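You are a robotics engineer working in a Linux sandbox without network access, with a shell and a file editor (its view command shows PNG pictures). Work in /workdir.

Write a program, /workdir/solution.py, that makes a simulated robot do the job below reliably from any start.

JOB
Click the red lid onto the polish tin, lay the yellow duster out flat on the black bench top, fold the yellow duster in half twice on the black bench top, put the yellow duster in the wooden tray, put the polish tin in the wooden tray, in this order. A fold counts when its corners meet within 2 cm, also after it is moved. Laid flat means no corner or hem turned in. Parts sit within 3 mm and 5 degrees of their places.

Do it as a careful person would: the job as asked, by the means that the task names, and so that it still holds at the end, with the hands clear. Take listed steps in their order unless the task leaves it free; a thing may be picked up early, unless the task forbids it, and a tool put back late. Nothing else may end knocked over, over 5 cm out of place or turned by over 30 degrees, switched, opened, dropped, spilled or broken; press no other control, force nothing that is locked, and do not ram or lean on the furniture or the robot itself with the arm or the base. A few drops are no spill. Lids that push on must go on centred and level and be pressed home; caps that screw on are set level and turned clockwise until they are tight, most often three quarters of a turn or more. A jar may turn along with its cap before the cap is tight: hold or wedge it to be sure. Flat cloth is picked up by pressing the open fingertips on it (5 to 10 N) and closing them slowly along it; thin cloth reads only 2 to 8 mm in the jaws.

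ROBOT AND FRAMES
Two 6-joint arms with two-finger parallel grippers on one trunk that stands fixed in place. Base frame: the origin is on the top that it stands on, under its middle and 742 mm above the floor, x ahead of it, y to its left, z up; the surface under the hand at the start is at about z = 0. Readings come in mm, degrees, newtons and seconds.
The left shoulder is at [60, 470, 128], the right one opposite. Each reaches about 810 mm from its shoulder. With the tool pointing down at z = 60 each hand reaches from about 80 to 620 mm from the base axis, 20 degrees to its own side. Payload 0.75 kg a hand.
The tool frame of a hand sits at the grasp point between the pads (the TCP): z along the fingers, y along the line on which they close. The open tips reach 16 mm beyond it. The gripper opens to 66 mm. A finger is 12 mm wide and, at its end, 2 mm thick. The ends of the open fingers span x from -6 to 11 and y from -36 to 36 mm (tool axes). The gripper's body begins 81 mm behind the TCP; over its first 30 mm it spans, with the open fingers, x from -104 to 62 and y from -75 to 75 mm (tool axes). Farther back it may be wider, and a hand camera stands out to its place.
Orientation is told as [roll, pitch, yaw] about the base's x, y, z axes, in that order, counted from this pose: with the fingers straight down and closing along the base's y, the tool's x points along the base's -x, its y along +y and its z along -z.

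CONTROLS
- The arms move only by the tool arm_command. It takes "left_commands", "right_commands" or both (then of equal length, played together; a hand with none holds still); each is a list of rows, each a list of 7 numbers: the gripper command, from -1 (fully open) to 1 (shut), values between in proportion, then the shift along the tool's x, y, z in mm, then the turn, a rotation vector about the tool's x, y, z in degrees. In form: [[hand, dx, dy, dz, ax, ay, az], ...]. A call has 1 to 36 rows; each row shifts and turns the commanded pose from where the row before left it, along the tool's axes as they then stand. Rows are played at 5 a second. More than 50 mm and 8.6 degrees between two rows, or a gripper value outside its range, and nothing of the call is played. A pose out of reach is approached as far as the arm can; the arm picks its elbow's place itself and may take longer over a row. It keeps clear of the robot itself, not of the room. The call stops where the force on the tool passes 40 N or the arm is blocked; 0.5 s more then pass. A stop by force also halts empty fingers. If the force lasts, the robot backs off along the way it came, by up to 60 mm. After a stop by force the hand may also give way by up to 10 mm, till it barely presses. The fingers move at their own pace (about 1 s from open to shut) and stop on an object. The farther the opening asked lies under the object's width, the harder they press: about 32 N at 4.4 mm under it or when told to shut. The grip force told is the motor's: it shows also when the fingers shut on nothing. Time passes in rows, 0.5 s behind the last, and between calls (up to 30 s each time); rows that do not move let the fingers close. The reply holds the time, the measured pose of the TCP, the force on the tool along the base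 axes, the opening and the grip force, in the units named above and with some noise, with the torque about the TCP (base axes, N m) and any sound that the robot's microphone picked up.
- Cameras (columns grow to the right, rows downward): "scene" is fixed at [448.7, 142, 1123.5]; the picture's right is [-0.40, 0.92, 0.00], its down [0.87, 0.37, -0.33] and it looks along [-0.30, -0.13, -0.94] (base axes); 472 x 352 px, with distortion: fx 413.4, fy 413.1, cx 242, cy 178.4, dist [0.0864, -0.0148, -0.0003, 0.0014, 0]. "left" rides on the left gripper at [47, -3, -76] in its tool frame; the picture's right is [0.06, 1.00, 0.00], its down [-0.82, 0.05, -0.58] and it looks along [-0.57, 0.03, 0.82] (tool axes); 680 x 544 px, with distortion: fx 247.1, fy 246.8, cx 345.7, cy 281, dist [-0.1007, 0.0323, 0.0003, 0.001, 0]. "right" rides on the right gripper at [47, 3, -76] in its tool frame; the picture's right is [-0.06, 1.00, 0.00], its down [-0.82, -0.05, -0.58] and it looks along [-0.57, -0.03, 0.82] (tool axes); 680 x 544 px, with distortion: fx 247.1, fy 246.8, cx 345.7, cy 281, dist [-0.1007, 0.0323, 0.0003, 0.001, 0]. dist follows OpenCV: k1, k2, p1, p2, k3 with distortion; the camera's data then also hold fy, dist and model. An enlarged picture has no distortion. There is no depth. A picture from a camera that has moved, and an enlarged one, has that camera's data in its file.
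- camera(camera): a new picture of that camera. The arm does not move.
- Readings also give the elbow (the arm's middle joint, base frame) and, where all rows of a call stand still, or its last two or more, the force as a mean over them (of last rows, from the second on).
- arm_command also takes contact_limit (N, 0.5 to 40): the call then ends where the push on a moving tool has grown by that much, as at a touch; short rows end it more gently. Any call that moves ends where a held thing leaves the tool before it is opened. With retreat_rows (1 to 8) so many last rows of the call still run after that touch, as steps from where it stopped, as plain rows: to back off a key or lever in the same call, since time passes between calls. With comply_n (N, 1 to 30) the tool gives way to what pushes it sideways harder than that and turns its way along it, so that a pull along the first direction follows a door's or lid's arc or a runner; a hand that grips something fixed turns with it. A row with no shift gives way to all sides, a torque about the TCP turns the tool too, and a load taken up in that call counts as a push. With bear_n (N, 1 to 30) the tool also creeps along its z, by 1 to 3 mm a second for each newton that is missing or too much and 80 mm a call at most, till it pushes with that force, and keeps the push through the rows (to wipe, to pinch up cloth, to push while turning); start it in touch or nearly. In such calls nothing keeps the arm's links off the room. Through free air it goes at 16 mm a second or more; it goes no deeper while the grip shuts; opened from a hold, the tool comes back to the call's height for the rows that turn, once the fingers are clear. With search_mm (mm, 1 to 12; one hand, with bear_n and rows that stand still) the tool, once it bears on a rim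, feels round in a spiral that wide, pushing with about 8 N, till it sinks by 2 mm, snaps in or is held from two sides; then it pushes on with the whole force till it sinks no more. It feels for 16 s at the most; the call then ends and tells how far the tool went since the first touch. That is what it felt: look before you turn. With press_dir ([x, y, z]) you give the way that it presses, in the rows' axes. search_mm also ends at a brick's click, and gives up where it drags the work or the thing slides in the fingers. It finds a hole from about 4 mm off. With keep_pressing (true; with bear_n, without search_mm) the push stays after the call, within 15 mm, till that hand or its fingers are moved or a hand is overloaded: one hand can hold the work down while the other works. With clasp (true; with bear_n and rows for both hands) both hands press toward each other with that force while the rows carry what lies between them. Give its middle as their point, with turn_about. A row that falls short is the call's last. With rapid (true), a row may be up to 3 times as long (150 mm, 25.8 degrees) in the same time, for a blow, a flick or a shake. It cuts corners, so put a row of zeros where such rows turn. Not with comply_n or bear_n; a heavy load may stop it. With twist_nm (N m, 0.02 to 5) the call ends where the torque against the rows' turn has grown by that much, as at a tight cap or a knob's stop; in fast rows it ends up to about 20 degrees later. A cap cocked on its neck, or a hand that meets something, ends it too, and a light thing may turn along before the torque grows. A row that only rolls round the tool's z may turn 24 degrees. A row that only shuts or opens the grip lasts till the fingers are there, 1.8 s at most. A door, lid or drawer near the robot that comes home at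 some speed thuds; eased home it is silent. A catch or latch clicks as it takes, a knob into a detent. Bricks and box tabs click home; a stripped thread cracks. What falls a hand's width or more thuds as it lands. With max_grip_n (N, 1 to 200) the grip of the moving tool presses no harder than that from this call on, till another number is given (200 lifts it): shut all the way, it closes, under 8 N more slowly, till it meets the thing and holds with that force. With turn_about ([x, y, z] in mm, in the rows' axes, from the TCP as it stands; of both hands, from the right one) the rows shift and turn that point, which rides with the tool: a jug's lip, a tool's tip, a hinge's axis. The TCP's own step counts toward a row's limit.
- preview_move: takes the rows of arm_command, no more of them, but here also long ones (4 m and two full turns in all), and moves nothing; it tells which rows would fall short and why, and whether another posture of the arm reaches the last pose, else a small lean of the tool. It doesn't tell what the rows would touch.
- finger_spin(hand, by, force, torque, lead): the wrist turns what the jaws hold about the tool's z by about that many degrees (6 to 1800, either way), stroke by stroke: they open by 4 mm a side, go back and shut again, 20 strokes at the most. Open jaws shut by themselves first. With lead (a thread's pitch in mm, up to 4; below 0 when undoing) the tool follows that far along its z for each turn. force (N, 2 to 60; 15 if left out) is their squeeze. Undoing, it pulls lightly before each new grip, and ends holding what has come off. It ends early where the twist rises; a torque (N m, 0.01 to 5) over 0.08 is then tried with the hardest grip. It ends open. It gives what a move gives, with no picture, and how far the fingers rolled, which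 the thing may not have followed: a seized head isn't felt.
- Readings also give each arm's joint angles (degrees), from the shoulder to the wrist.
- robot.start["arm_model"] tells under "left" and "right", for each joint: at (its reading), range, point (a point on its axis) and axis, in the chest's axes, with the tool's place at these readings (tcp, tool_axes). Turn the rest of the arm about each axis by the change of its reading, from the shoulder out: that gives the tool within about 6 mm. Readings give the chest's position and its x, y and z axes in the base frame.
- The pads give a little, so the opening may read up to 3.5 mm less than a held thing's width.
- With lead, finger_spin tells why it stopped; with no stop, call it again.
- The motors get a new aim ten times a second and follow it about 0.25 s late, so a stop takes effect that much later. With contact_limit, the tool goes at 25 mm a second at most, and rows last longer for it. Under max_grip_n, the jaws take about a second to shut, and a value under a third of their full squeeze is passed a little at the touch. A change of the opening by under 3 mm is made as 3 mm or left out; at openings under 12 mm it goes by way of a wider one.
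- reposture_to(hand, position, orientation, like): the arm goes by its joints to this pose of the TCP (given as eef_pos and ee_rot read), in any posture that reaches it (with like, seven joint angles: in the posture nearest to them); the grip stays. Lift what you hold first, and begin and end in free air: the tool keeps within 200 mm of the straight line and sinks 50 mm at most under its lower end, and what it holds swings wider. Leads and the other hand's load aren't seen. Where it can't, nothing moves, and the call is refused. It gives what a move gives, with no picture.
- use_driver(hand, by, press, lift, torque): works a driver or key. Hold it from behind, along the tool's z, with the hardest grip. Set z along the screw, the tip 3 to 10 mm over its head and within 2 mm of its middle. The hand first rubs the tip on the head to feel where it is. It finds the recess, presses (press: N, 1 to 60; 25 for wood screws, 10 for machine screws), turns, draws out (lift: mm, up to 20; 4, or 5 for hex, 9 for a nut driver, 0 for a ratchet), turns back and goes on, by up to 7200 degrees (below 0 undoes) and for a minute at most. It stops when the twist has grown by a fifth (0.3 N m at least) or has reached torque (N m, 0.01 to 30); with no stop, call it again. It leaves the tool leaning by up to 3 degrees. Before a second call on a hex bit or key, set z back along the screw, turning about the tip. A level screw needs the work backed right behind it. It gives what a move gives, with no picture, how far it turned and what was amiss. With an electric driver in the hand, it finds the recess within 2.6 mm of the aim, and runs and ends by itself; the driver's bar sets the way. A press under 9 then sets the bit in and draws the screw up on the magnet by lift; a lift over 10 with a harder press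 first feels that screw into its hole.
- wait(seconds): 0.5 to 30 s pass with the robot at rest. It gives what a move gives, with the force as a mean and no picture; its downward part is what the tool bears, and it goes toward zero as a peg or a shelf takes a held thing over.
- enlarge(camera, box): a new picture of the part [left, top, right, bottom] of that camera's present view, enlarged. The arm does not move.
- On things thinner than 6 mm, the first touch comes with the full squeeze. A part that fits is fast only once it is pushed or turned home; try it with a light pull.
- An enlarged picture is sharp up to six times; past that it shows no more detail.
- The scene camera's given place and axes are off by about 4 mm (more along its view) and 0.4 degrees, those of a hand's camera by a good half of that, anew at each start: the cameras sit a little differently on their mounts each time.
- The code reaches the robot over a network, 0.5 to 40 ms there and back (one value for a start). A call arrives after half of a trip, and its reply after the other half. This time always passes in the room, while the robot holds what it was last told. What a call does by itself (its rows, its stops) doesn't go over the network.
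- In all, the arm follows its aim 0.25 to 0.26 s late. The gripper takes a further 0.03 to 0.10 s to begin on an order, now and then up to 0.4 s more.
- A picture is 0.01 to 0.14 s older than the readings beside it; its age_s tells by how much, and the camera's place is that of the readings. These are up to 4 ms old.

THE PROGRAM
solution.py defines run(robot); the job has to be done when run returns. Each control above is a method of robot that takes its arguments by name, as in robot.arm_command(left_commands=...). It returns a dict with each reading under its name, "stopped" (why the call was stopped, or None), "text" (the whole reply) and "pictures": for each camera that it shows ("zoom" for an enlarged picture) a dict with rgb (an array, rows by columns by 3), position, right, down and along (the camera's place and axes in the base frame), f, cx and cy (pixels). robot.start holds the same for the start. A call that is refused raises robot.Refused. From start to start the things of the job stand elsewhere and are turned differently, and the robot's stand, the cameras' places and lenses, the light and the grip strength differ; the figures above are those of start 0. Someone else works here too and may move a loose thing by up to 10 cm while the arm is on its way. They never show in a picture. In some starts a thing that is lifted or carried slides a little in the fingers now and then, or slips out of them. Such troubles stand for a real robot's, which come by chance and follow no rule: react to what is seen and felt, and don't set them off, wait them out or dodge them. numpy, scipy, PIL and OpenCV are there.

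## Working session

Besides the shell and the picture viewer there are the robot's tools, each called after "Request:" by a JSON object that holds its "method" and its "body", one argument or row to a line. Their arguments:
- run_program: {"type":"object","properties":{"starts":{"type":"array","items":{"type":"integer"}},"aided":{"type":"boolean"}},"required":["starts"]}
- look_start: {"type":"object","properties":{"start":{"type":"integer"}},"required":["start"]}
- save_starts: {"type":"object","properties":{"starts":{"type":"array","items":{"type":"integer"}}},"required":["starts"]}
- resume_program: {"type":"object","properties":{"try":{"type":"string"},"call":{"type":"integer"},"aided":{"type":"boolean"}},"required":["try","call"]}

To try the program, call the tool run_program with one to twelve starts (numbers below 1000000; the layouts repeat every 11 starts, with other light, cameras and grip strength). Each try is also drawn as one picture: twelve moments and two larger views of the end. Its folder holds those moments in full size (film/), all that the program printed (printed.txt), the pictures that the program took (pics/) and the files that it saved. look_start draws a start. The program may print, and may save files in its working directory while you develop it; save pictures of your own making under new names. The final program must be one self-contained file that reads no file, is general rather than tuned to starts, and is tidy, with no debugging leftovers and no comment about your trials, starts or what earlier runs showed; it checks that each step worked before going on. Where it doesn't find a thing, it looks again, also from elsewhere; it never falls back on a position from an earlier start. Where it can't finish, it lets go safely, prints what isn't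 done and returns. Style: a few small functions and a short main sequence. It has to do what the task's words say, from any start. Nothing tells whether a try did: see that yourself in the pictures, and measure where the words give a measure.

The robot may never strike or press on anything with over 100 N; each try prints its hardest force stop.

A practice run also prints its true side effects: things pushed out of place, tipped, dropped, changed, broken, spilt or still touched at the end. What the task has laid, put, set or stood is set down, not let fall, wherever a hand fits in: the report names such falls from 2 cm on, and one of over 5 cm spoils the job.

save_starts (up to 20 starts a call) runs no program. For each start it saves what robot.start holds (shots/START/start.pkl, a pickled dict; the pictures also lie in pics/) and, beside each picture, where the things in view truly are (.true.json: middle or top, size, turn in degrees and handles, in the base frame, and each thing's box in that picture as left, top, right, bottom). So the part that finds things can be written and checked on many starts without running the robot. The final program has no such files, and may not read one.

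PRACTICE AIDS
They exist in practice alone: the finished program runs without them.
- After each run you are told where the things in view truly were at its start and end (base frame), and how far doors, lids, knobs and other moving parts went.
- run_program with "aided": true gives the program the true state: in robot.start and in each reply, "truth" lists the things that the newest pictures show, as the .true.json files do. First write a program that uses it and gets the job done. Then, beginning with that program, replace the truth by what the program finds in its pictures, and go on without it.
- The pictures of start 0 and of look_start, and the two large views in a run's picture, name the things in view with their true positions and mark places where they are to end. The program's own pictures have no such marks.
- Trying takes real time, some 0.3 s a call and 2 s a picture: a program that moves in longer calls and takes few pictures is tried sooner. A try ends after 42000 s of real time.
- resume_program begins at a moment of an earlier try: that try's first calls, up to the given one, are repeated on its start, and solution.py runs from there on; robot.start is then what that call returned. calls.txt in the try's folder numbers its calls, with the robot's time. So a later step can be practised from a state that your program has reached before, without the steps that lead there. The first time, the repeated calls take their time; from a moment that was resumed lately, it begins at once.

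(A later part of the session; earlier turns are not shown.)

```bash
cd /workdir; for f in src/[h-j]_*.py src/[l-y]_*.py; do echo "#### $f"; cat $f; done | head -c 29000
```

```text
#### src/h_handle.py


# ---------------------------------------------------------------- handling the duster

FRONT = 394.0  # no fingertip presses farther ahead than this
BACK, LANE = 76.0, 26.0  # the duster is laid out ahead of x = BACK, from LANE beside the trunk's middle outward
FOOT = 192.0, 342.0  # no fingertip slides behind this x and beyond this y, where the arms stand
OVERHANG, ROCK = 80.0, 3.0  # how far held corners are let down beyond the bench's front; how far a pressing hand is rolled
FOUR_LAYERS = 2.85  # the jaws read less than this with only two layers in them
Pinch = namedtuple("Pinch", "opening force slant thickness", defaults=[0, 0])  # `thickness`: the least that the near hand's jaws must read
# An edge or crease, known by its middle and the way it faces, is lifted, turned by `twist` and laid down along that way.
# So much cloth is `hanging` from it; that first meets the bench at `touch` and is drawn on by `drag`; the hands `tilt` back.
Drape = namedtuple("Drape", "middle facing twist touch hanging drag tilt", defaults=[0])


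def pinch_spot(points, target, closing, opening, margin):
    """The spot nearest to a target at which both open fingertips are on the cloth; None if there is none near."""
    grid = Map(target, 90, 1)
    cloth = cv2.fillPoly(np.zeros((grid.size,) * 2, np.uint8), [np.int32(grid.cell(points).round())], 1)
    room = cv2.distanceTransform(cloth * (grid.places[..., 0] < FRONT + margin), cv2.DIST_L2, 3)
    free = np.ones(room.shape, bool)
    for offset in [a * heading(closing) + b * heading(closing + 90) for a in (-opening / 2 - 2, opening / 2 + 2) for b in (-6, 6)]:
        free &= cv2.warpAffine(room, np.column_stack([np.eye(2), -offset[:2]]), room.shape) > margin
    spots = grid.places[free]
    return spots[norm(spots - target).argmin()] if len(spots) and norm(spots - target).min() < 55 else None


def holds_cloth(rig, hand):
    return rig.width(hand) > 0.4


def hover(rig, poses, opening, within=2.5):
    """Bring the opened fingers to just above their poses."""
    above = {hand: backed(pose, 90) for hand, pose in poses.items()}
    rig.swing({hand: (point - 25 * heading(outward(hand, point)) * (not reachable(hand, point, rot)), rot, opening) for hand, (point, rot) in above.items()})
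    rig.move({hand: [backed(pose, 40), raised(pose, 12)] for hand, pose in poses.items()}, pace=20, ease=True)
    rig.settle({hand: raised(pose, 11) for hand, pose in poses.items()}, within)


def pressing(rig, hands, force, slant=0):
    """The options of a call in which hands that lean alike press downward."""
    down = turn(slant * Y) @ -np.mean([rig.read_pose(hand)[1][2] for hand in hands], 0)
    return {"bear_n": force, "press_dir": down.tolist()}


def rock(rig, angles, press):
    """Roll pressing hands about the middle of their fingertips, so that one tip bears more. The heights of those middles."""
    paths = {}
    for hand, angle in angles.items():
        pose = rig.pose(hand)
        paths[hand] = [pose] + [tipped(fingertips(pose), turn(angle * unit(np.cross(pose[1][:, 1], Z))) @ pose[1])] * 2
    rig.nudge(paths, keep_pressing=True, **press)
    return vec(*(fingertips(rig.pose(hand))[2] for hand in angles))


def press_and_shut(rig, draws, pinch):
    """Press the open fingers down, rock them to feel at which roll both tips bear alike, and shut them as the hands are drawn aside."""
    press = pressing(rig, draws, pinch.force, pinch.slant)
    rig.grip(draws, pinch.opening, 5, keep_pressing=True, **press)
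    one, another = (rock(rig, dict.fromkeys(draws, angle), press) for angle in (ROCK, -2 * ROCK))
    rock(rig, dict(zip(draws, ROCK - np.clip(np.degrees((one - another) / (pinch.opening + 2)), -ROCK, ROCK))), press)
    steps = ((0, 1), (0.25, 1), (0.45, 0.8), (0.65, 0.6), (0.85, 0.4), (1, 0), (1, 0))
    rig.nudge({hand: [(point + way * draw, rot, width * pinch.opening) for way, width in steps]
               for hand, draw in draws.items() for point, rot in [rig.pose(hand)]}, **press)
    if pinch.force > 15:
        rig.grip(draws, 0, 6, **{**press, "bear_n": 4})


def pinch_up(rig, poses, pinch, middle=None):
    """From just above, pinch the cloth and lift it a little. True if every hand holds.

    So as not to drag the cloth, a fingertip that is nearer to its middle is kept still: the hand moves inward as the fingers shut.
    Where the near hand has missed an open layer, it smooths the cloth out again by opening, and pinches once more.
    """
    rig.move({hand: [raised(pose, 3)] for hand, pose in poses.items()}, pace=8)
    middle = np.mean([point for point, _ in poses.values()], 0) if middle is None else middle
    draws = {hand: np.clip((middle - point) @ rot[:, 1] / (0.7 * norm(middle - point) + 1), -1, 1) * rot[:, 1] * pinch.opening / 2
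             for hand, (point, rot) in poses.items()}
    alike = np.ptp([rot[2] for _, rot in poses.values()], axis=0).max() < 0.3
    for group in [draws] if alike else [{hand: draw} for hand, draw in draws.items()]:
        press_and_shut(rig, group, pinch)
    rig.lift(poses)
    for wider in (5, 10):
        if rig.width(rig.near) < pinch.thickness:
            rig.lift(poses, -18)
            press_and_shut(rig, {rig.near: np.zeros(3)}, pinch._replace(opening=pinch.opening + wider))
            rig.lift(poses)
    return all(holds_cloth(rig, hand) for hand in poses)


def let_go(rig, hands, opening=50):
    rig.grip(hands, opening)
    rig.move({hand: [backed(rig.pose(hand), 70)] for hand in hands}, pace=25)


def follow(rig, paths, pace, rest=0):
    """Move through the poses; where the cloth leaves a hand on the way, go on to the last of them."""
    if not rig.move(paths, pace, rest=rest):
        rig.move({hand: path[-1:] for hand, path in paths.items()}, pace, rest=rest)


def trail(rig, hand, start, end):
    """Hang the held duster from one place, draw it down along the bench to another and let go."""
    point, rot = rig.pose(hand)
    up = [at(point, 130), *np.linspace(at(point, 200), start, 5)[1:]]
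    tips = [*up, *np.linspace(start, at(end, 18), 9)[1:]]
    roll = wrap(bearing(-rot[:, 0]) - outward(hand, point))
    poses = [reaching(hand, tip, outward(hand, tip) + roll * 0.6 ** k) for k, tip in enumerate(tips)]
    if rig.move({hand: [pose for pose in poses[:len(up)] if pose]}, pace=40, rest=5) and holds_cloth(rig, hand):
        rig.move({hand: [pose for pose in poses[len(up):] if pose]}, pace=30)
    let_go(rig, [hand])


def stations(drape):
    """On the way up and down: the edge's middle, its twist, how steeply the cloth hangs from it and the hands' share of the tilt."""
    way, length = turn(drape.twist * Z) @ drape.facing, drape.hanging
    top, end = drape.touch - 15 * way, length + drape.drag
    up = [(at(drape.middle + share * (top - drape.middle), height * (length + 24)), share * drape.twist, slope, 0)
          for share, height, slope in ((0, 0.25, 0), (0.1, 0.6, 60), (0.3, 0.9, 90), (0.55, 1, 90), (0.8, 1, 90), (1, 1, 90))]
    falls = [(22, length - 12, 90, 0.2), (22 + 0.35 * length, 0.8 * length, 75, 0.4)]
    if length < SIDE and drape.drag < 100:
        falls += [(0.86 * length, 0.44 * length, 50, 0.8), (length + 5, 22, 20, 1), (length + 25, 12, 0, 1), (end, 12, 0, 1)]
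    else:
        falls += [(0.72 * end, 0.44 * length, 50, 0.8), (end - 22, 30, 20, 1), (end, 13, 0, 1)]
    down = [(at(drape.touch + ahead * way, z), drape.twist, slope, tilt) for ahead, z, slope, tilt in falls]
    return up, down


def plan_hand(hand, drape, spot, closing, yaw, opening, stretch, lean=0):
    """The poses in which a hand pinches, rises, lays down and leaves; None if it cannot."""
    line = np.cross(drape.facing, Z)
    line *= np.sign(line @ (spot - drape.middle))
    gather = 0.375 * opening * np.abs(np.array([line, drape.facing]) @ heading(closing))
    aside, behind = (spot - drape.middle) @ line - gather[0] + stretch, gather[1] - (spot - drape.middle) @ drape.facing
    up, down = stations(drape)
    away = [(down[-1][0] + turn(drape.twist * Z) @ (ahead * gather[1] / (0.375 * opening) * drape.facing) + z * Z, drape.twist, 0, tilt)
            for ahead, z, tilt in ((11, 0, 0.6), (23, 0, 0.2), (30, 18, 0), (30, 75, 0))]
    poses = [reaching(hand, spot, yaw, (yaw, yaw + 180), range(lean, 48, 2), (drape.middle + gather[0] * line, line))]
    for middle, twist, slope, tilt in up + down + away:
        if poses[-1] is None:
            break
        out, way = (turn(twist * Z) @ v for v in (line, drape.facing))
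        tip = middle + aside * out - behind * (np.cos(np.radians(slope)) * way + np.sin(np.radians(slope)) * Z)
        towards = [bearing(-out), *(outward(hand, tip) + vec(0, -35, 35)), bearing(-tip)]
        poses.append(first(reaching(hand, tip, yaw + twist + slack, towards, range(lean, 64, 4), (middle, out), tilt * drape.tilt * np.cross(Z, way))
                           for slack in (0, -20, 20)))
    if poses[-1] is None or np.abs(np.diff([inverse(hand, *pose) for pose in poses], axis=0)).max() > 90:
        return None
    return poses[0], poses[1:1 + len(up)], poses[1 + len(up):-4], [(*pose, width) for pose, width in zip(poses[-4:], (30, 60, 60, 60))]


def yaws_for(hand, spot, closing):
    """Both ways of closing the fingers along a bearing, the easier first."""
    return sorted((closing + 90, closing - 90), key=lambda yaw: abs(wrap(yaw - outward(hand, spot))))


def first(options, shunned=lambda option: False):
    """The first option that is there, a shunned one only if there is no other."""
    spare = None
    for option in filter(None, options):
        if not shunned(option):
            return option
        spare = spare or option
    return spare


def lay_down(rig, plan):
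    """Lift the pinched cloth, let it hang, lay it down and leave it."""
    follow(rig, {hand: poses[1] for hand, poses in plan.items()}, 35, rest=3)
    follow(rig, {hand: poses[2] for hand, poses in plan.items()}, 24)
    rig.move({hand: poses[3] for hand, poses in plan.items()}, pace=16)
#### src/i_flatten.py


# ---------------------------------------------------------------- laying the duster out

PATIENCE = 1400.0  # after so many seconds the duster is not laid out any more


def fetch(rig, points, height):
    """Grab the heap where it is nearest to the free bench and draw it out there. Where the hand has left it."""
    hand, s = rig.near, side(rig.near)
    inner = min(20, 0.2 * np.sqrt(area(points)))
    spots = [spot for spot in Map(points.mean(0), 200, 5).places.reshape(-1, 3) if depth(points, spot) > inner]
    spot = min(spots, key=lambda spot: abs(spot[0] - 230) + 0.3 * abs(spot[1] - 200 * s) + 5 * max(0, 150 - norm(spot + 25 * X)))
    yaw, toward = (0, -140 * s) if spot[0] < 30 else (outward(hand, spot),) * 2
    pose = first(pose for lean in range(24, 60, 4) for pose in [tipped(at(spot, height), aim(yaw, lean, toward))] if reachable(hand, *pose))
    if pose is None:
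        raise Trouble("the duster is out of reach")
    porch = vec(np.clip(spot[0], 80, 400), 230 * s, 220), aim(bearing(-pose[1][:, 0]))
    rig.swing({hand: porch})
    rig.move({hand: [backed(pose, 130)]})
    if undisturbed(rig):
        rig.move({hand: [pose]}, pace=25)
        rig.grip([hand], 0)
    rig.move({hand: [backed(pose, 130), raised(porch, 110)]}, pace=35)
    if rig.opening[hand] == 0 and holds_cloth(rig, hand):
        trail(rig, hand, vec(240, 400 * s, 380), vec(240, 10 * s, 0))
    return vec(240, 10 * s, 0)


def draw_out(rig, points, held, pinch):
    """Hang the duster from a corner, or else from the tip farthest from where it was last held. Where the hand has left it."""
    hand, s = rig.near, side(rig.near)
    found, likeness = kinks(points)
    worth = norm(points[found] - held) * (0.3 + likeness) * (bends(points, 16)[found] > 0)
    poses = (reaching(hand, spot, yaw, (yaw, yaw + 180), range(0, 48, 2))
             for tip in points[found[np.argsort(-worth)]]
             for closing in bearing(points[norm(points - tip) < 45].mean(0) - tip) + vec(0, 45, -45)
             for spot in [pinch_spot(points, tip, closing, pinch.opening, 2)] if spot is not None
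             for yaw in yaws_for(hand, spot, closing)[:1])
    pose = first(poses)
    if pose is None:
        return fetch(rig, points, 6)
    hover(rig, {hand: pose}, pinch.opening)
    if not pinch_up(rig, {hand: pose}, pinch):
        let_go(rig, [hand])
        return held
    trail(rig, hand, vec(135, -10 * s, 425), vec(360, 410 * s, 0))
    return vec(360, 410 * s, 0)


def sheet_drape(rig, edge, way, overhang):
    """How the duster is lifted by an edge and laid down along a way.

    Backward its tail is drawn up over the bench's front. Forward the held corners may be let go beyond it, where they hang out.
    """
    outside = unit(np.cross(edge.b - edge.a, Z))
    head, drag = (BACK, 70) if way[0] < 0 else (BACK + SIDE + overhang, 24 + overhang)
    touch = vec(head, (LANE + edge.length / 2) * side(rig.near), 0) - (SIDE + drag) * way
    return Drape((edge.a + edge.b) / 2, outside, wrap(bearing(way) - bearing(outside)), touch, SIDE, drag)


def choices(rig, points, laid, repeats):
    """Each edge with each way of laying it down and their worth, the best first.

    A short edge that was held last is seldom a hem, and a turned-in hem stays in as long as it runs along the way.
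    Only a duster that is nearly open keeps enough weight on the bench to hang over its front.
    """
    found, nearly = [], cover(points) > 0.78
    for edge in flawed_sides(points) if cover(points) > 0.97 else edges(points):
        for way, weight in ((-X, 0.3 if nearly else 1.0), (X, 1.0)):
            drape = sheet_drape(rig, edge, way, OVERHANG * nearly)
            weight *= np.interp(edge.length, (270, 300), (0.35, 0.8)) if drape.facing @ laid > 0.85 else 1
            weight *= 0.75 ** repeats if abs(drape.twist) < 45 else 1
            found += [(edge.worth * weight, edge, drape)] * int(abs(drape.twist) < 125)
    return sorted(found, key=lambda choice: -choice[0])


def awkward(poses):
    """Whether a hand would have to pinch leaning at the back of the bench, where its hold is least sure."""
    point, rot = poses[0]
    return point[0] < 155 and rot[2, 2] > -0.945


def plan_sheet(rig, points, edge, drape, opening, margin):
    """The poses of both hands, which close along the corners' diagonals where they can; None if that is out of reach."""
    ends = sorted((edge.a, edge.b), key=lambda end: side(rig.near) * (turn(drape.twist * Z) @ end)[1])
    plan = {}
    for hand, end in zip((rig.far, rig.near), ends):
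        options = (plan_hand(hand, drape, spot, closing, yaw, opening, 1 + (edge.length - norm(edge.b - edge.a)) / 2)
                   for slant in (45, 65, 90, -45, 0)
                   for closing in [bearing(drape.facing) + slant * np.sign(np.cross(drape.facing, end - drape.middle)[2])]
                   for spot in [pinch_spot(points, points[norm(points - end).argmin()], closing, opening, margin)] if spot is not None
                   for yaw in yaws_for(hand, spot, closing))
        plan[hand] = first(options, awkward)
        if plan[hand] is None:
            return None
    return plan, drape


def lift_and_lay(rig, plan, pinch, middle=None):
    """Pinch the cloth with both hands and lay it down as planned. True if both held."""
    poses = {hand: plan[hand][0] for hand in HANDS}
    hover(rig, poses, pinch.opening, 1.5)
    if undisturbed(rig) and pinch_up(rig, poses, pinch, middle):
        lay_down(rig, plan)
        return True
    let_go(rig, HANDS)
    return False


def pull(hand, points, tip, way, fence):
    """The pose in which the shut fingers press just inside a tip of the outline, and the way; None if they cannot draw it so."""
    spot = tip + 10 * unit(points[norm(points - tip) < 16].mean(0) - tip)
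    if spot[0] > FRONT or any(x < FOOT[0] and abs(y) > FOOT[1] for x, y, _ in np.linspace(spot, spot + way, 20)):
        return None
    poses = (touching(spot, aim(yaw, lean)) for lean in sorted(range(-48, 49, 6), key=abs) for yaw in outward(hand, spot + way) + vec(0, 45, -45, 90, -90))
    return first(((point, rot), way) for point, rot in poses
                 if all(has_room(p, rot, fence) and reachable(hand, p, rot) for p in (point, point + way, point - 60 * rot[:, 2])))


def corner_pulls(points):
    """For each hand, the pull on its corner that lies farthest short of its place; none unless all four tips show."""
    square, found = whole_square(points), {}
    middle = np.mean([corner.place for corner in square], 0)
    if all(corner.sharp and norm(corner.place - corner.tip) < 55 for corner in square):
        for corner in sorted(square, key=flaw):
            hand = "left" if corner.out[1] > 0 else "right"
            option = corner.short > 10 and pull(hand, points, corner.tip, corner.place - corner.tip + 8 * corner.out, (middle, side(hand) * Y))
            found.update({hand: option} if option else {})
    return found


def tail_pulls(rig, points):
    """The pulls on the rear corners that bring the duster back from over the bench's front, and square to it."""
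    tips = {hand: points[(points @ (side(hand) * Y - X)).argmax()] for hand in HANDS}
    span, middle, s = tips["left"] - tips["right"], sum(tips.values()) / 2, side(rig.near)
    spread = 3 + (norm(span) - span[1]) / 2
    inward = -s * max(0, s * tips[rig.near][1] + spread + 8 - FOOT[1])
    found = {hand: pull(hand, points, tip, vec(BACK - 10 - tip[0], inward + spread * side(hand), 0), (middle, side(hand) * Y)) for hand, tip in tips.items()}
    if span[1] < 170 or abs(span[0]) > 0.45 * span[1] or not all(found.values()):
        tips = {rig.near: points[points[:, 0].argmin()]}
        found = {hand: pull(hand, points, tip, vec(max(BACK - 10 - tip[0], -110), 0, 0), None) for hand, tip in tips.items()}
    return found if all(found.values()) and max(tip[0] for tip in tips.values()) > BACK + 6 else {}


def tug(rig, pulls):
    """Press the shut fingers on tips of the duster and draw these along the bench."""
    hover(rig, {hand: pose for hand, (pose, _) in pulls.items()}, 0.0, 1.5)
    if undisturbed(rig):
        rig.move({hand: [raised(pose, 2)] for hand, (pose, _) in pulls.items()}, pace=8)
        shares = np.r_[0, 0, 0, np.linspace(0, 1, 4 + int(max(norm(way) for _, way in pulls.values()) / 12))]
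        rig.nudge({hand: [(point + share * way, rot) for share in shares] for hand, ((point, rot), way) in pulls.items()}, **pressing(rig, pulls, 4))
    rig.lift(pulls, 60)


def bring_over(rig, points):
    """Pinch the duster where it lies on the tray's side, and draw it out on the free bench."""
    hand, s = rig.far, side(rig.near)
    spots = Map(points.mean(0), 80, 8).places.reshape(-1, 3)
    spot = max(spots, key=lambda spot: depth(points, spot))
    pose = reaching(hand, at(spot, FLOOR), outward(hand, spot))
    if pose is None:
        raise Trouble("the duster is out of reach")
    hover(rig, {hand: raised(pose, 30)}, 56, 6)
    if undisturbed(rig) and pinch_up(rig, {hand: pose}, Pinch(56, 12)):
        trail(rig, hand, vec(260, -30 * s, 340), vec(260, 170 * s, 0))
    else:
        let_go(rig, [hand])


def slides(rig, points, done):
    """The pulls along the bench that the duster needs before it is judged, given how many it has had since it was lifted."""
    pulls = tail_pulls(rig, points) if done < 1 + (cover(points) > 0.7) and points[:, 0].max() > FRONT + 7 else {}
    return pulls or (corner_pulls(points) if done < 3 and cover(points) > 0.9 else {})


def lay_out(rig):
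    """Hang the duster from ever better tips and edges till it lies flat. Its outline."""
    held, laid, drawn, misses, repeats, slid, near_misses = np.zeros(3), np.zeros(3), False, 0, 0, 0, 0
    for number in count():
        points = survey(rig)
        pulls = slides(rig, points, slid) if number else {}
        slid = (slid + 1) * bool(pulls)
        if pulls:
            tug(rig, pulls)
            continue
        if number and is_flat(points, 12 * min(near_misses, 1)):
            return points
        if rig.reading["time_s"] > PATIENCE:
            raise Trouble("the time for laying the duster out is up")
        near_misses += cover(points) > 0.98
        if points[:, 1].mean() * side(rig.far) > 60:
            bring_over(rig, points)
            continue
        if not 60 < points[:, 0].mean() < 400:
            held, laid, drawn = fetch(rig, survey(rig, 20), 15 - 4 * (number % 3)), np.zeros(3), False
            continue
        pinch = Pinch(48 + 3 * (misses % 4), 11 + 2 * (misses % 3))
        least = 0.03 if drawn or cover(points) > 0.6 else 0.3 if cover(points) > 0.33 else np.inf
        plans = (plan_sheet(rig, points, edge, drape, pinch.opening, 5 + 2 * (misses % 4))
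                 for worth, edge, drape in choices(rig, points, laid, repeats)[misses // 3:][:8] if worth > least)
        found = first(plans, lambda option: misses and any(map(awkward, option[0].values())))
        if found is None:
            before, held = held, draw_out(rig, points, held, pinch)
            laid, drawn, misses, repeats = np.zeros(3), held is not before, (misses + 1) * (held is before), 0
        elif lift_and_lay(rig, found[0], pinch):
            laid = turn(found[1].twist * Z) @ found[1].facing
            held, drawn, misses, repeats = found[1].touch + SIDE * laid, False, 0, (repeats + 1) * (abs(found[1].twist) < 45)
        else:
            misses += 1
#### src/j_fold.py


# ---------------------------------------------------------------- folding the duster

def fold(rig, ends, insets, way, crease, drag, pinch, lean=0, stretch=0, tilt=0):
    """Pinch the cloth's middle line near both ends (far hand first), lift it so that the halves hang together, and lay them along a way.

    The crease comes to lie at the given place, once the loose ends have been drawn straight over a length `drag`.
    """
    line = unit(ends[1] - ends[0])
    ahead = np.cross(line, Z) * np.sign(np.cross(line, Z) @ (way + 0.5 * X))
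    drape = Drape(sum(ends) / 2, ahead, wrap(bearing(way) - bearing(ahead)), crease - (SIDE / 2 + drag) * way, SIDE / 2, drag)
    spots = {rig.far: ends[0] + insets[0] * line, rig.near: ends[1] - insets[1] * line}
    plan = {hand: first(plan_hand(hand, drape._replace(tilt=share * tilt), spot, bearing(ahead), yaw, pinch.opening, stretch, lean)
                        for share in (1, 0.5, 0) for yaw in yaws_for(hand, spot, bearing(ahead))) for hand, spot in spots.items()}
    return all(plan.values()) and lift_and_lay(rig, plan, pinch)


def crossings(points, spot, line):
    """Where a line through a spot inside the outline enters and leaves it."""
    ahead, close = (points - spot) @ line, np.abs((points - spot) @ np.cross(line, Z)) < 25
    return [spot + np.median(ahead[close & (ahead * sign > 0)]) * line for sign in (-1, 1)]


def fold_once(rig, points):
    """Fold the flat duster into a strip whose crease faces the tray."""
    s, pairs = side(rig.near), by_hand(rig, squared(points))
    middle, line = sum(pairs.values()).mean(0) / 2, unit(pairs[rig.near].mean(0) - pairs[rig.far].mean(0))
    return fold(rig, crossings(points, middle, line), (9, 9), -s * Y, vec(BACK + SIDE / 2, 13 * s, 0), 50, Pinch(47, 10), tilt=28)


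def fold_again(rig, points):
    """Fold the strip into a square whose new crease faces the robot. The middle line stands square on the strip's open edge."""
    s, (a, b) = side(rig.near), by_hand(rig, corners(points))[rig.near]
    line = unit(np.cross(a - b, Z)) * np.sign(np.cross(a - b, Z)[1] * s)
    ends = crossings(points, (a + b) / 2 - SIDE / 4 * line, line)
    return fold(rig, ends, (10, 14), -X, vec(170, 68 * s, 0), 165, Pinch(46, 21, 28, FOUR_LAYERS), lean=30, stretch=-4, tilt=12)


def is_strip(points, slack):
    return is_folded(points, SIDE, SIDE / 2, slack)


def is_packet(points, slack):
    return is_folded(points, SIDE / 2, SIDE / 2, slack)


def leniency(rig):
    """How many mm more a folded outline may measure as the time for beginning anew runs out."""
    return np.interp(rig.reading["time_s"], (PATIENCE - 500, PATIENCE - 100), (0, 16))


def fold_twice(rig, points):
    """Make both folds, trying again where a pinch has left the duster as it was. Its outline, or None if a fold went wrong."""
    for step, before, after in ((fold_once, is_flat, is_strip), (fold_again, is_strip, is_packet)):
        for _ in range(4):
            step(rig, points)
            points = survey(rig, 6)
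            if not before(points, 12):
                break
        if not after(points, leniency(rig)):
            return None
    return points
#### src/l_main.py


# ---------------------------------------------------------------- the job

def pack_duster(rig):
    """Lay the duster out, fold it twice and put it in the tray, beginning anew wherever the folds are spoilt."""
    clear_bench(rig)
    while True:
        packet = fold_twice(rig, lay_out(rig))
        if packet is not None and put_in_tray(rig, packet):
            return


def give_up(rig):
    """Bring whatever is held down to the bench, and let go of it."""
    for hand in HANDS:
        point, rot = rig.pose(hand)
        if rig.opening[hand] == 0 and holds_cloth(rig, hand):
            rig.move({hand: [(at(point, TIP + 3), rot)]}, pace=8, contact_limit=8)
            rig.grip([hand], WIDEST)


STEPS = (("the lid is not on the tin", close_tin),
         ("the duster is not folded and in the tray", pack_duster),
         ("the tin is not in the tray", pack_tin))


def run(robot):
    rig, left = Rig(robot), list(STEPS)
    try:
        get_ready(rig)
        while left:
            left[0][1](rig)
            left.pop(0)
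    except (Trouble, robot.Refused) as trouble:
        print(f"Stopped, as {trouble}:", "; ".join(name for name, _ in left))
        give_up(rig)
    park(rig)
```

```bash
cd /workdir; cat src/g_shape.py src/f_tin.py; cat dev/e29.py; cat dev/full.py
```

```text
# ---------------------------------------------------------------- the duster's shape

SIDE = 314.0  # the duster's side
Edge = namedtuple("Edge", "worth a b length")  # a stretch of the outline, counter-clockwise from a to b
Corner = namedtuple("Corner", "place out tip short sharp")  # where it belongs, its way out, the outline's tip there and its state


def evened(points):
    """An outline made counter-clockwise and smooth, with a point every 2 mm."""
    points = gaussian_filter1d(points[::1 if cv2.contourArea(np.float32(points[:, :2]), True) > 0 else -1], 1.0, axis=0, mode="wrap")
    way = np.r_[0, np.cumsum(norm(np.diff(points, axis=0)))]
    return np.column_stack([np.interp(np.arange(0, way[-1], 2), way, column) for column in (points * vec(1, 1, 0)).T])


def survey(rig, z=3.0):
    """With the hands out of the way, the duster's outline."""
    park(rig, rest=2)
    rough = search(rig, lambda picture: find_duster(picture, z), "duster")
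    middle, radius = cv2.minEnclosingCircle(np.float32(rough[:, :2]))
    points = find_duster(rig.look_at(at(middle, 0), radius + 35), z)
    return evened(rough if points is None or area(points) < 0.6 * area(rough) else points)


def undisturbed(rig):
    """Whether the scene camera shows no duster where its last picture showed bare bench."""
    before = rig.scene
    bare = cv2.erode(np.uint8((before["rgb"].max(2) < 140) & ~coloured(before, *YELLOW)), disc(2)) > 0
    return (coloured(rig.look("scene"), *YELLOW) & bare).sum() < 150


def cover(points):
    """The share of the whole duster's area that an outline holds."""
    return area(points) / SIDE ** 2


def bends(points, reach):
    """How far the outline turns at each point, seen over so many mm to either side."""
    before, after = points - np.roll(points, reach // 2, 0), np.roll(points, -reach // 2, 0) - points
    return wrap(bearing(after.T) - bearing(before.T))


def kinks(points):
    """The numbers of the points at which the outline turns, and how much each looks like a corner of the duster."""
    bend = bends(points, 16)
    found = np.flatnonzero((np.abs(bend) == maximum_filter1d(np.abs(bend), 13, mode="wrap")) & (np.abs(bend) > 22))
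    legs = np.minimum(*(norm(points[np.roll(found, step)] - points[found]) for step in (1, -1)))
    square = np.interp(bends(points, 40)[found], (52, 78, 95, 135), (0, 1, 1, 0))
    return found, square * np.interp(bend[found], (40, 68), (0, 1)) * np.interp(legs, (30, 80), (0.6, 1))


def edge_along(stretch, likeness):
    """A stretch of the outline, worth the more the longer and straighter it is and the more its ends look like corners."""
    a, b = stretch[0], stretch[-1]
    length = norm(b - a)
    wave = np.abs((stretch - a) @ np.cross(unit(b - a), Z)).max()
    if length > SIDE + 14:
        a, b = (a, a + (b - a) * 280 / length) if likeness[0] > likeness[1] else (b + (a - b) * 280 / length, b)
        likeness, length = [0.5 * max(likeness), 0], 280
    whole = min(likeness) > 0.4 and length > SIDE - 30
    worth = length / SIDE * (0.2 + sum(likeness)) * (0.15 + np.exp(-(wave / (8 + 0.04 * length)) ** 2))
    return Edge(worth, a, b, min(length + 10, SIDE - 3) if whole else length)


def edges(points):
    """The stretches between kinks of the outline that two hands can take."""
    found, likeness = kinks(points)
    stretches = {(i, j): np.roll(points, -found[i], 0)[:(found[j] - found[i]) % len(points) + 1] for i, j in permutations(range(len(found)), 2)}
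    return [edge_along(stretch, likeness[list(ends)]) for ends, stretch in stretches.items()
            if norm(stretch[-1] - stretch[0]) > max(135, 1.5 * len(stretch))]


def frame(points):
    """The corners of the smallest rectangle round an outline."""
    return np.column_stack([cv2.boxPoints(cv2.minAreaRect(np.float32(points[:, :2]))), np.zeros(4)])


def corners(points):
    """The four points of a roughly rectangular outline that reach farthest into the corners of its frame."""
    box = frame(points)
    ways = unit(box - np.roll(box, 1, 0)) + unit(box - np.roll(box, -1, 0))
    return points[(points @ ways.T).argmax(0)]


def by_hand(rig, quad):
    """The corners of a rectangle in pairs, by the hand on whose side they lie."""
    return dict(zip((rig.far, rig.near), np.split(quad[np.argsort(quad[:, 1] * side(rig.near))], 2)))


def sides(quad):
    return norm(quad - np.roll(quad, 1, 0))


def squared(points):
    """The points at which the straightened sides of a roughly rectangular outline meet."""
    quad, lines = corners(points), []
    for a, b in zip(quad, np.roll(quad, 1, 0)):
        along, aside = (points - a) @ (b - a) / norm(b - a) ** 2, (points - a) @ np.cross(unit(b - a), Z)
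        dx, dy, x, y = cv2.fitLine(np.float32(points[(abs(along - 0.5) < 0.36) & (abs(aside) < 50), :2]), cv2.DIST_HUBER, 0, 0.01, 0.01)[:, 0]
        lines.append(np.cross(vec(x, y, 1), vec(x + dx, y + dy, 1)))
    meetings = np.cross(lines, np.roll(lines, 1, 0))
    return meetings / meetings[:, 2:] - Z


def whole_square(points):
    """The corners of the whole duster, laid over a nearly flat outline. The tip of one that is turned in is not sharp."""
    quad, bend, found = squared(points), bends(points, 20), []
    angle = np.degrees(np.angle((((quad - quad.mean(0)) @ [1, 1j, 0]) ** 4).sum())) / 4
    for out in map(heading, angle + np.arange(0, 360, 90)):
        place = quad.mean(0) + SIDE / np.sqrt(2) * out
        k = (points @ out - 100 * (np.abs((points - place) @ np.cross(out, Z)) > 16)).argmax()
        found.append(Corner(place, out, points[k], (place - points[k]) @ out, bend[k] > 56))
    return found


def flaw(corner):
    return max(corner.short, 0) + 10 * (not corner.sharp)


def flawed_sides(points):
    """The sides of a nearly flat duster, worth the more the more their corners need opening."""
    square = whole_square(points)
    return [Edge(1 + (flaw(a) + flaw(b)) / 15, a.place, b.place, SIDE - 3) for a, b in zip(square, square[1:] + square[:1])]


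def is_flat(points, slack=0):
    """Whether the outline is the whole square, with no corner or hem missing."""
    return cover(points) > 0.965 and sides(squared(points)).min() > SIDE - 14 and max(map(flaw, whole_square(points))) < 15 + slack


def is_folded(points, length, width, slack=0):
    """Whether the outline fills a rectangle no larger than well met corners make it."""
    excess = np.sort(sides(frame(points))[:2]) - (width, length)
    return np.abs(excess).max() < 14 + slack and excess.sum() < 16.5 + slack and area(points) > (0.9 - slack / 200) * length * width


# ---------------------------------------------------------------- the tin

def facing(hand, point):
    return aim(outward(hand, point))


def sight(rig, hand, thing, place=None):
    """Hover over a round thing till the hand's camera has it right below. The middle of its top."""
    for _ in range(6):
        if place is None:
            park(rig)
            place = search(rig, lambda picture: find_round(picture, thing), thing.name)[0]
        hover = at(place, thing.top + 60), facing(hand, place), WIDEST
        if norm(rig.pose(hand)[0] - hover[0]) > 90 or norm((rig.pose(hand)[0] - place)[:2]) > 20:
            rise(rig)
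            rig.swing({hand: (at(place, 130), *hover[1:])})
        rig.move({hand: [hover]}, pace=25, ease=True, rest=2)
        found = find_round(rig.look(hand), thing, 0.1, 0.6)
        if found and norm(found[0] - place) < 15:
            return found[0]
        place = found and found[0]
    raise Trouble(f"the {thing.name} cannot be made out from above")


def holds_round(rig, hand):
    return 50 < rig.width(hand) < 61


def take(rig, hand, thing, height, place=None):
    """Close the fingers round a thing, their tips at this height. The middle of its top."""
    for _ in range(4):
        place = sight(rig, hand, thing, place)
        above, down = [tipped(at(place, z), facing(hand, place)) for z in (thing.top + 8, height)]
        rig.move({hand: [above]}, pace=20, ease=True)
        rig.settle({hand: above}, 1.5, 5)
        rig.move({hand: [down]}, pace=8)
        if rig.settle({hand: down}, 2.5, 2):
            rig.grip([hand], 0)
            if holds_round(rig, hand):
                return place
            rig.grip([hand], WIDEST)
    raise Trouble(f"the {thing.name} cannot be grasped")


def carry(rig, hand, goal):
    """Lift what the hand holds to the height of a pose, and take it over there. True if it is still held."""
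    point, rot = rig.pose(hand)
    rig.move({hand: [(at(point, goal[0][2]), rot)]}, pace=15)
    if holds_round(rig, hand):
        rig.move({hand: [goal]}, pace=30, rest=2)
    return holds_round(rig, hand)


def set_down(rig, hand, spot, height):
    """Carry what the hand holds with the fingertips at `height`, lower them to a spot and let go."""
    if carry(rig, hand, tipped(at(spot, height), aim(0))):
        rig.move({hand: [tipped(spot, aim(0))]}, pace=8, ease=True)
        rig.grip([hand], WIDEST)


def lid_in_hand(rig, hand, picture, held):
    """The middle of the held lid's top in the tool's axes, starting from a guess."""
    point, rot = rig.pose(hand)
    top = (point + rot @ held)[2]
    found = find_round(picture, LID._replace(low=top - 11.5, top=top), least=0.5)
    if found is None:
        return held
    return rot.T @ (picture["position"] + (found[0] - picture["position"]) * HELD_LID_RADIUS / found[1] - point)


def seat_lid(rig, hand, tin, held):
    """Lower the held lid onto the tin. True if it went over the neck rather than landing on the rim."""
    rot = facing(hand, tin)
    high, over, entering, down = [(at(tin, top) - rot @ held, rot) for top in (64, 53, 46.5, 41.5)]
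    rig.move({hand: [high, over]}, pace=18)
    rig.settle({hand: over}, 0.9, 8)
    rig.move({hand: [entering]}, pace=3)
    rig.move({hand: [down]}, pace=3)
    return holds_round(rig, hand) and rig.pose(hand)[0][2] < down[0][2] + 2.1


def lay_lid_aside(rig, hand, tin):
    """Put the held lid on the bench beside the tin."""
    set_down(rig, hand, at(tin + 110 * unit(at(vec(260, 300 * side(hand), 0) - tin, 0)), 2), 55)


def put_lid_on(rig, hand, miss):
    """Take the lid and set it on the tin; where that fails, try again so far off the middle. True if it sits there."""
    tin = sight(rig, hand, TIN)
    lid = take(rig, hand, LID, 3.0)
    point, rot = rig.pose(hand)
    held = rot.T @ (lid - point) * vec(1, 0, 1)
    offsets = [0 * miss, miss, -miss]
    for _ in range(6):
        if not offsets or not carry(rig, hand, tipped(at(tin + 56 * heading(outward(hand, tin)), 62), facing(hand, tin))):
            break
        picture = rig.look(hand)
        found = find_round(picture, TIN)
        expected, tin = tin, (found or search(rig, lambda view: find_round(view, TIN), TIN.name))[0]
        if found and norm(tin - expected) < 8 and seat_lid(rig, hand, tin + offsets.pop(0), lid_in_hand(rig, hand, picture, held)):
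            rig.grip([hand], WIDEST)
            return True
    if holds_round(rig, hand):
        lay_lid_aside(rig, hand, tin)
    return False


def clicked(rig):
    return "snap" in rig.heard or "click" in rig.heard


def press_lid(rig, hand):
    """Press on the middle of the lid with the shut fingers, unless it sits askew. True if it clicked."""
    lid = sight(rig, hand, CLOSED_TIN, at(rig.pose(hand)[0], CLOSED_TIN.top))
    over = *tipped(lid + 6 * Z, facing(hand, lid)), 0.0
    rig.move({hand: [(*raised(over, 15), 0.0)]}, pace=10, rest=2)
    rig.settle({hand: over}, 2)
    for force in (5, 14, 22, 30):
        rig.grip([hand], 0, 5, bear_n=force)
        if clicked(rig) or fingertips(rig.pose(hand))[2] > lid[2] + 5.5:
            break
    rig.lift([hand], 60)
    return clicked(rig)


def close_tin(rig):
    hand, rig.heard = rig.near, ""
    for attempt in range(6):
        if put_lid_on(rig, hand, 1.6 * heading(67 * attempt)):
            if press_lid(rig, hand) or press_lid(rig, hand):
                return
            lay_lid_aside(rig, hand, take(rig, hand, LOOSE_LID, 35.0, at(rig.pose(hand)[0], LOOSE_LID.top)))
    raise Trouble("the lid has not clicked")


def find_tin(rig):
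    park(rig)
    return search(rig, lambda picture: find_round(picture, CLOSED_TIN), CLOSED_TIN.name)[0]


def move_tin(rig, hand, place, goal, lift):
    """Stand the closed tin at a goal, lifting it by so much on the way."""
    take(rig, hand, CLOSED_TIN, 16.0, place)
    set_down(rig, hand, goal + 15 * Z, 16 + lift)


def clear_bench(rig):
    """Stand the tin out of the duster's way."""
    for _ in range(5):
        tin = find_tin(rig)
        if tin[1] * side(rig.near) > 490:
            return
        move_tin(rig, rig.near, tin, vec(280, 540 * side(rig.near), 0), 12)
    raise Trouble("the tin is still in the duster's way")
CAP = 1e9
@hooked('lay_down')
def _(old, rig, plan):
    if len(plan[rig.near][2]) != 7: return old(rig, plan)
    def pic(tag): keep(f'{N[0]:02d}{tag}', rig.look_at(at(rig.pose(rig.near)[0] + rig.pose(rig.far)[0], 0) / 2, 190)); dust(rig, tag + f' w={[rig.width(h) for h in HANDS]}')
    pic('up'); follow(rig, {hand: poses[1] for hand, poses in plan.items()}, 35, rest=3); pic('hangs')
    follow(rig, {hand: poses[2] for hand, poses in plan.items()}, 24); pic('down'); show(rig, 'down')
    rig.move({hand: poses[3] for hand, poses in plan.items()}, pace=16)
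def previews(rig, points):
    for tx, ty, a in ((73, 220, 1), (78, 219, 5), (132, 213, 5), (188, 237, 17), (189, 247, 9)):
        L = heading(a); plan = plan_carry(rig, points, side_toward(points, -X), berths_in(rig, Tray(vec(tx, ty, 0), L, np.cross(L, Z) * side(rig.near))), 0)
        if not plan: log('no plan', tx); continue
        rows = {}
        for hand in HANDS:
            P = [rig.read_pose(hand)] + [forward(hand, rig.calibration.joints_for(hand, *p[:2])) for p in plan[hand][1][-2:] + plan[hand][2] + plan[hand][3]]
            rows[hand + '_commands'] = [row(a, b, 0) for a, b in zip(P, P[1:])]
        log('preview', tx, ty, rig.robot.preview_move(**rows)['text'][:900])
def run(robot):
    rig = begin(robot); log('T', time.time())
    points = survey(rig); fold_once(rig, points); points = survey(rig, 6); fold_again(rig, points); points = survey(rig, 6)
    for k, berths in enumerate(([Berth(vec(252, -70, 0), -X, 0)], None, None)):
        if cover(points) > 0.29: break
        if berths is None:
            t = locate_tray(rig)
            if room_in(t, points.mean(0)) > 0: break
            berths = berths_in(rig, t._replace(middle=t.middle - 100 * X)); berths = [b._replace(middle=b.middle + 100 * X) for b in berths]
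        plan = plan_carry(rig, points, side_toward(points, -X), berths, 4 * (k == 2)) or plan_carry(rig, points, side_toward(points, -X), berths_in(rig, t), 0)
        carry_duster(rig, plan, frame(points).mean(0)); points = survey(rig, 8)
    log('T', time.time())
CAP = 1e9
for name in 'put_lid_on press_lid move_tin fetch draw_out fold_once fold_again slide put_in_tray tug bring_over'.split(): told(name)
@hooked('survey')
def _(old, rig, *a):
    if not a and rig.reading['time_s'] > CAP: raise Trouble('time is up')
    return old(rig, *a)
@hooked('plan_sheet')
def _(old, rig, points, edge, drape, *a):
    out = old(rig, points, edge, drape, *a)
    if out: log(f"> sheet {'-x' if drape.drag == 70 else '+x' if drape.drag < 50 else '*x'} twist {drape.twist:.0f} length {edge.length:.0f} worth {edge.worth:.2f}")
    return out
@hooked('undisturbed')
def _(old, rig):
    out = old(rig)
    if not out: log('   DISTURBED', now(rig))
    return out
@hooked('locate_tray')
def _(old, rig):
    t = old(rig); log('   tray', t.middle, round(bearing(t.length)), (truth(rig, 'wooden tray') or {}).get('centre')); return t
@hooked('find_tin')
def _(old, rig):
    t = old(rig); log('   tin', now(rig), t, (truth(rig, 'polish tin lid') or {}).get('centre')); return t
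@hooked('follow')
def _(old, rig, paths, pace, rest=0):
    old(rig, paths, pace, rest)
    if rest and norm(np.subtract(*[p[-1][0] for p in paths.values()])) < 400: keep(f'{N[0]:02d}hang', rig.look(rig.near)); dust(rig, f'hang w={[rig.width(h) for h in HANDS]}')
@hooked('press_and_shut')
def _(old, rig, draws, pinch):
    old(rig, draws, pinch)
    if pinch.thickness: log('   shut', now(rig), pinch.opening, {h: rig.width(h) for h in draws})
@hooked('nudge', Rig)
def _(old, rig, paths, **k):
    old(rig, paths, **k)
    if k == {'bear_n': 5}: log('   slid, off by', *[rig.pose(h)[0] - p[-1][0] for h, p in paths.items()])
```

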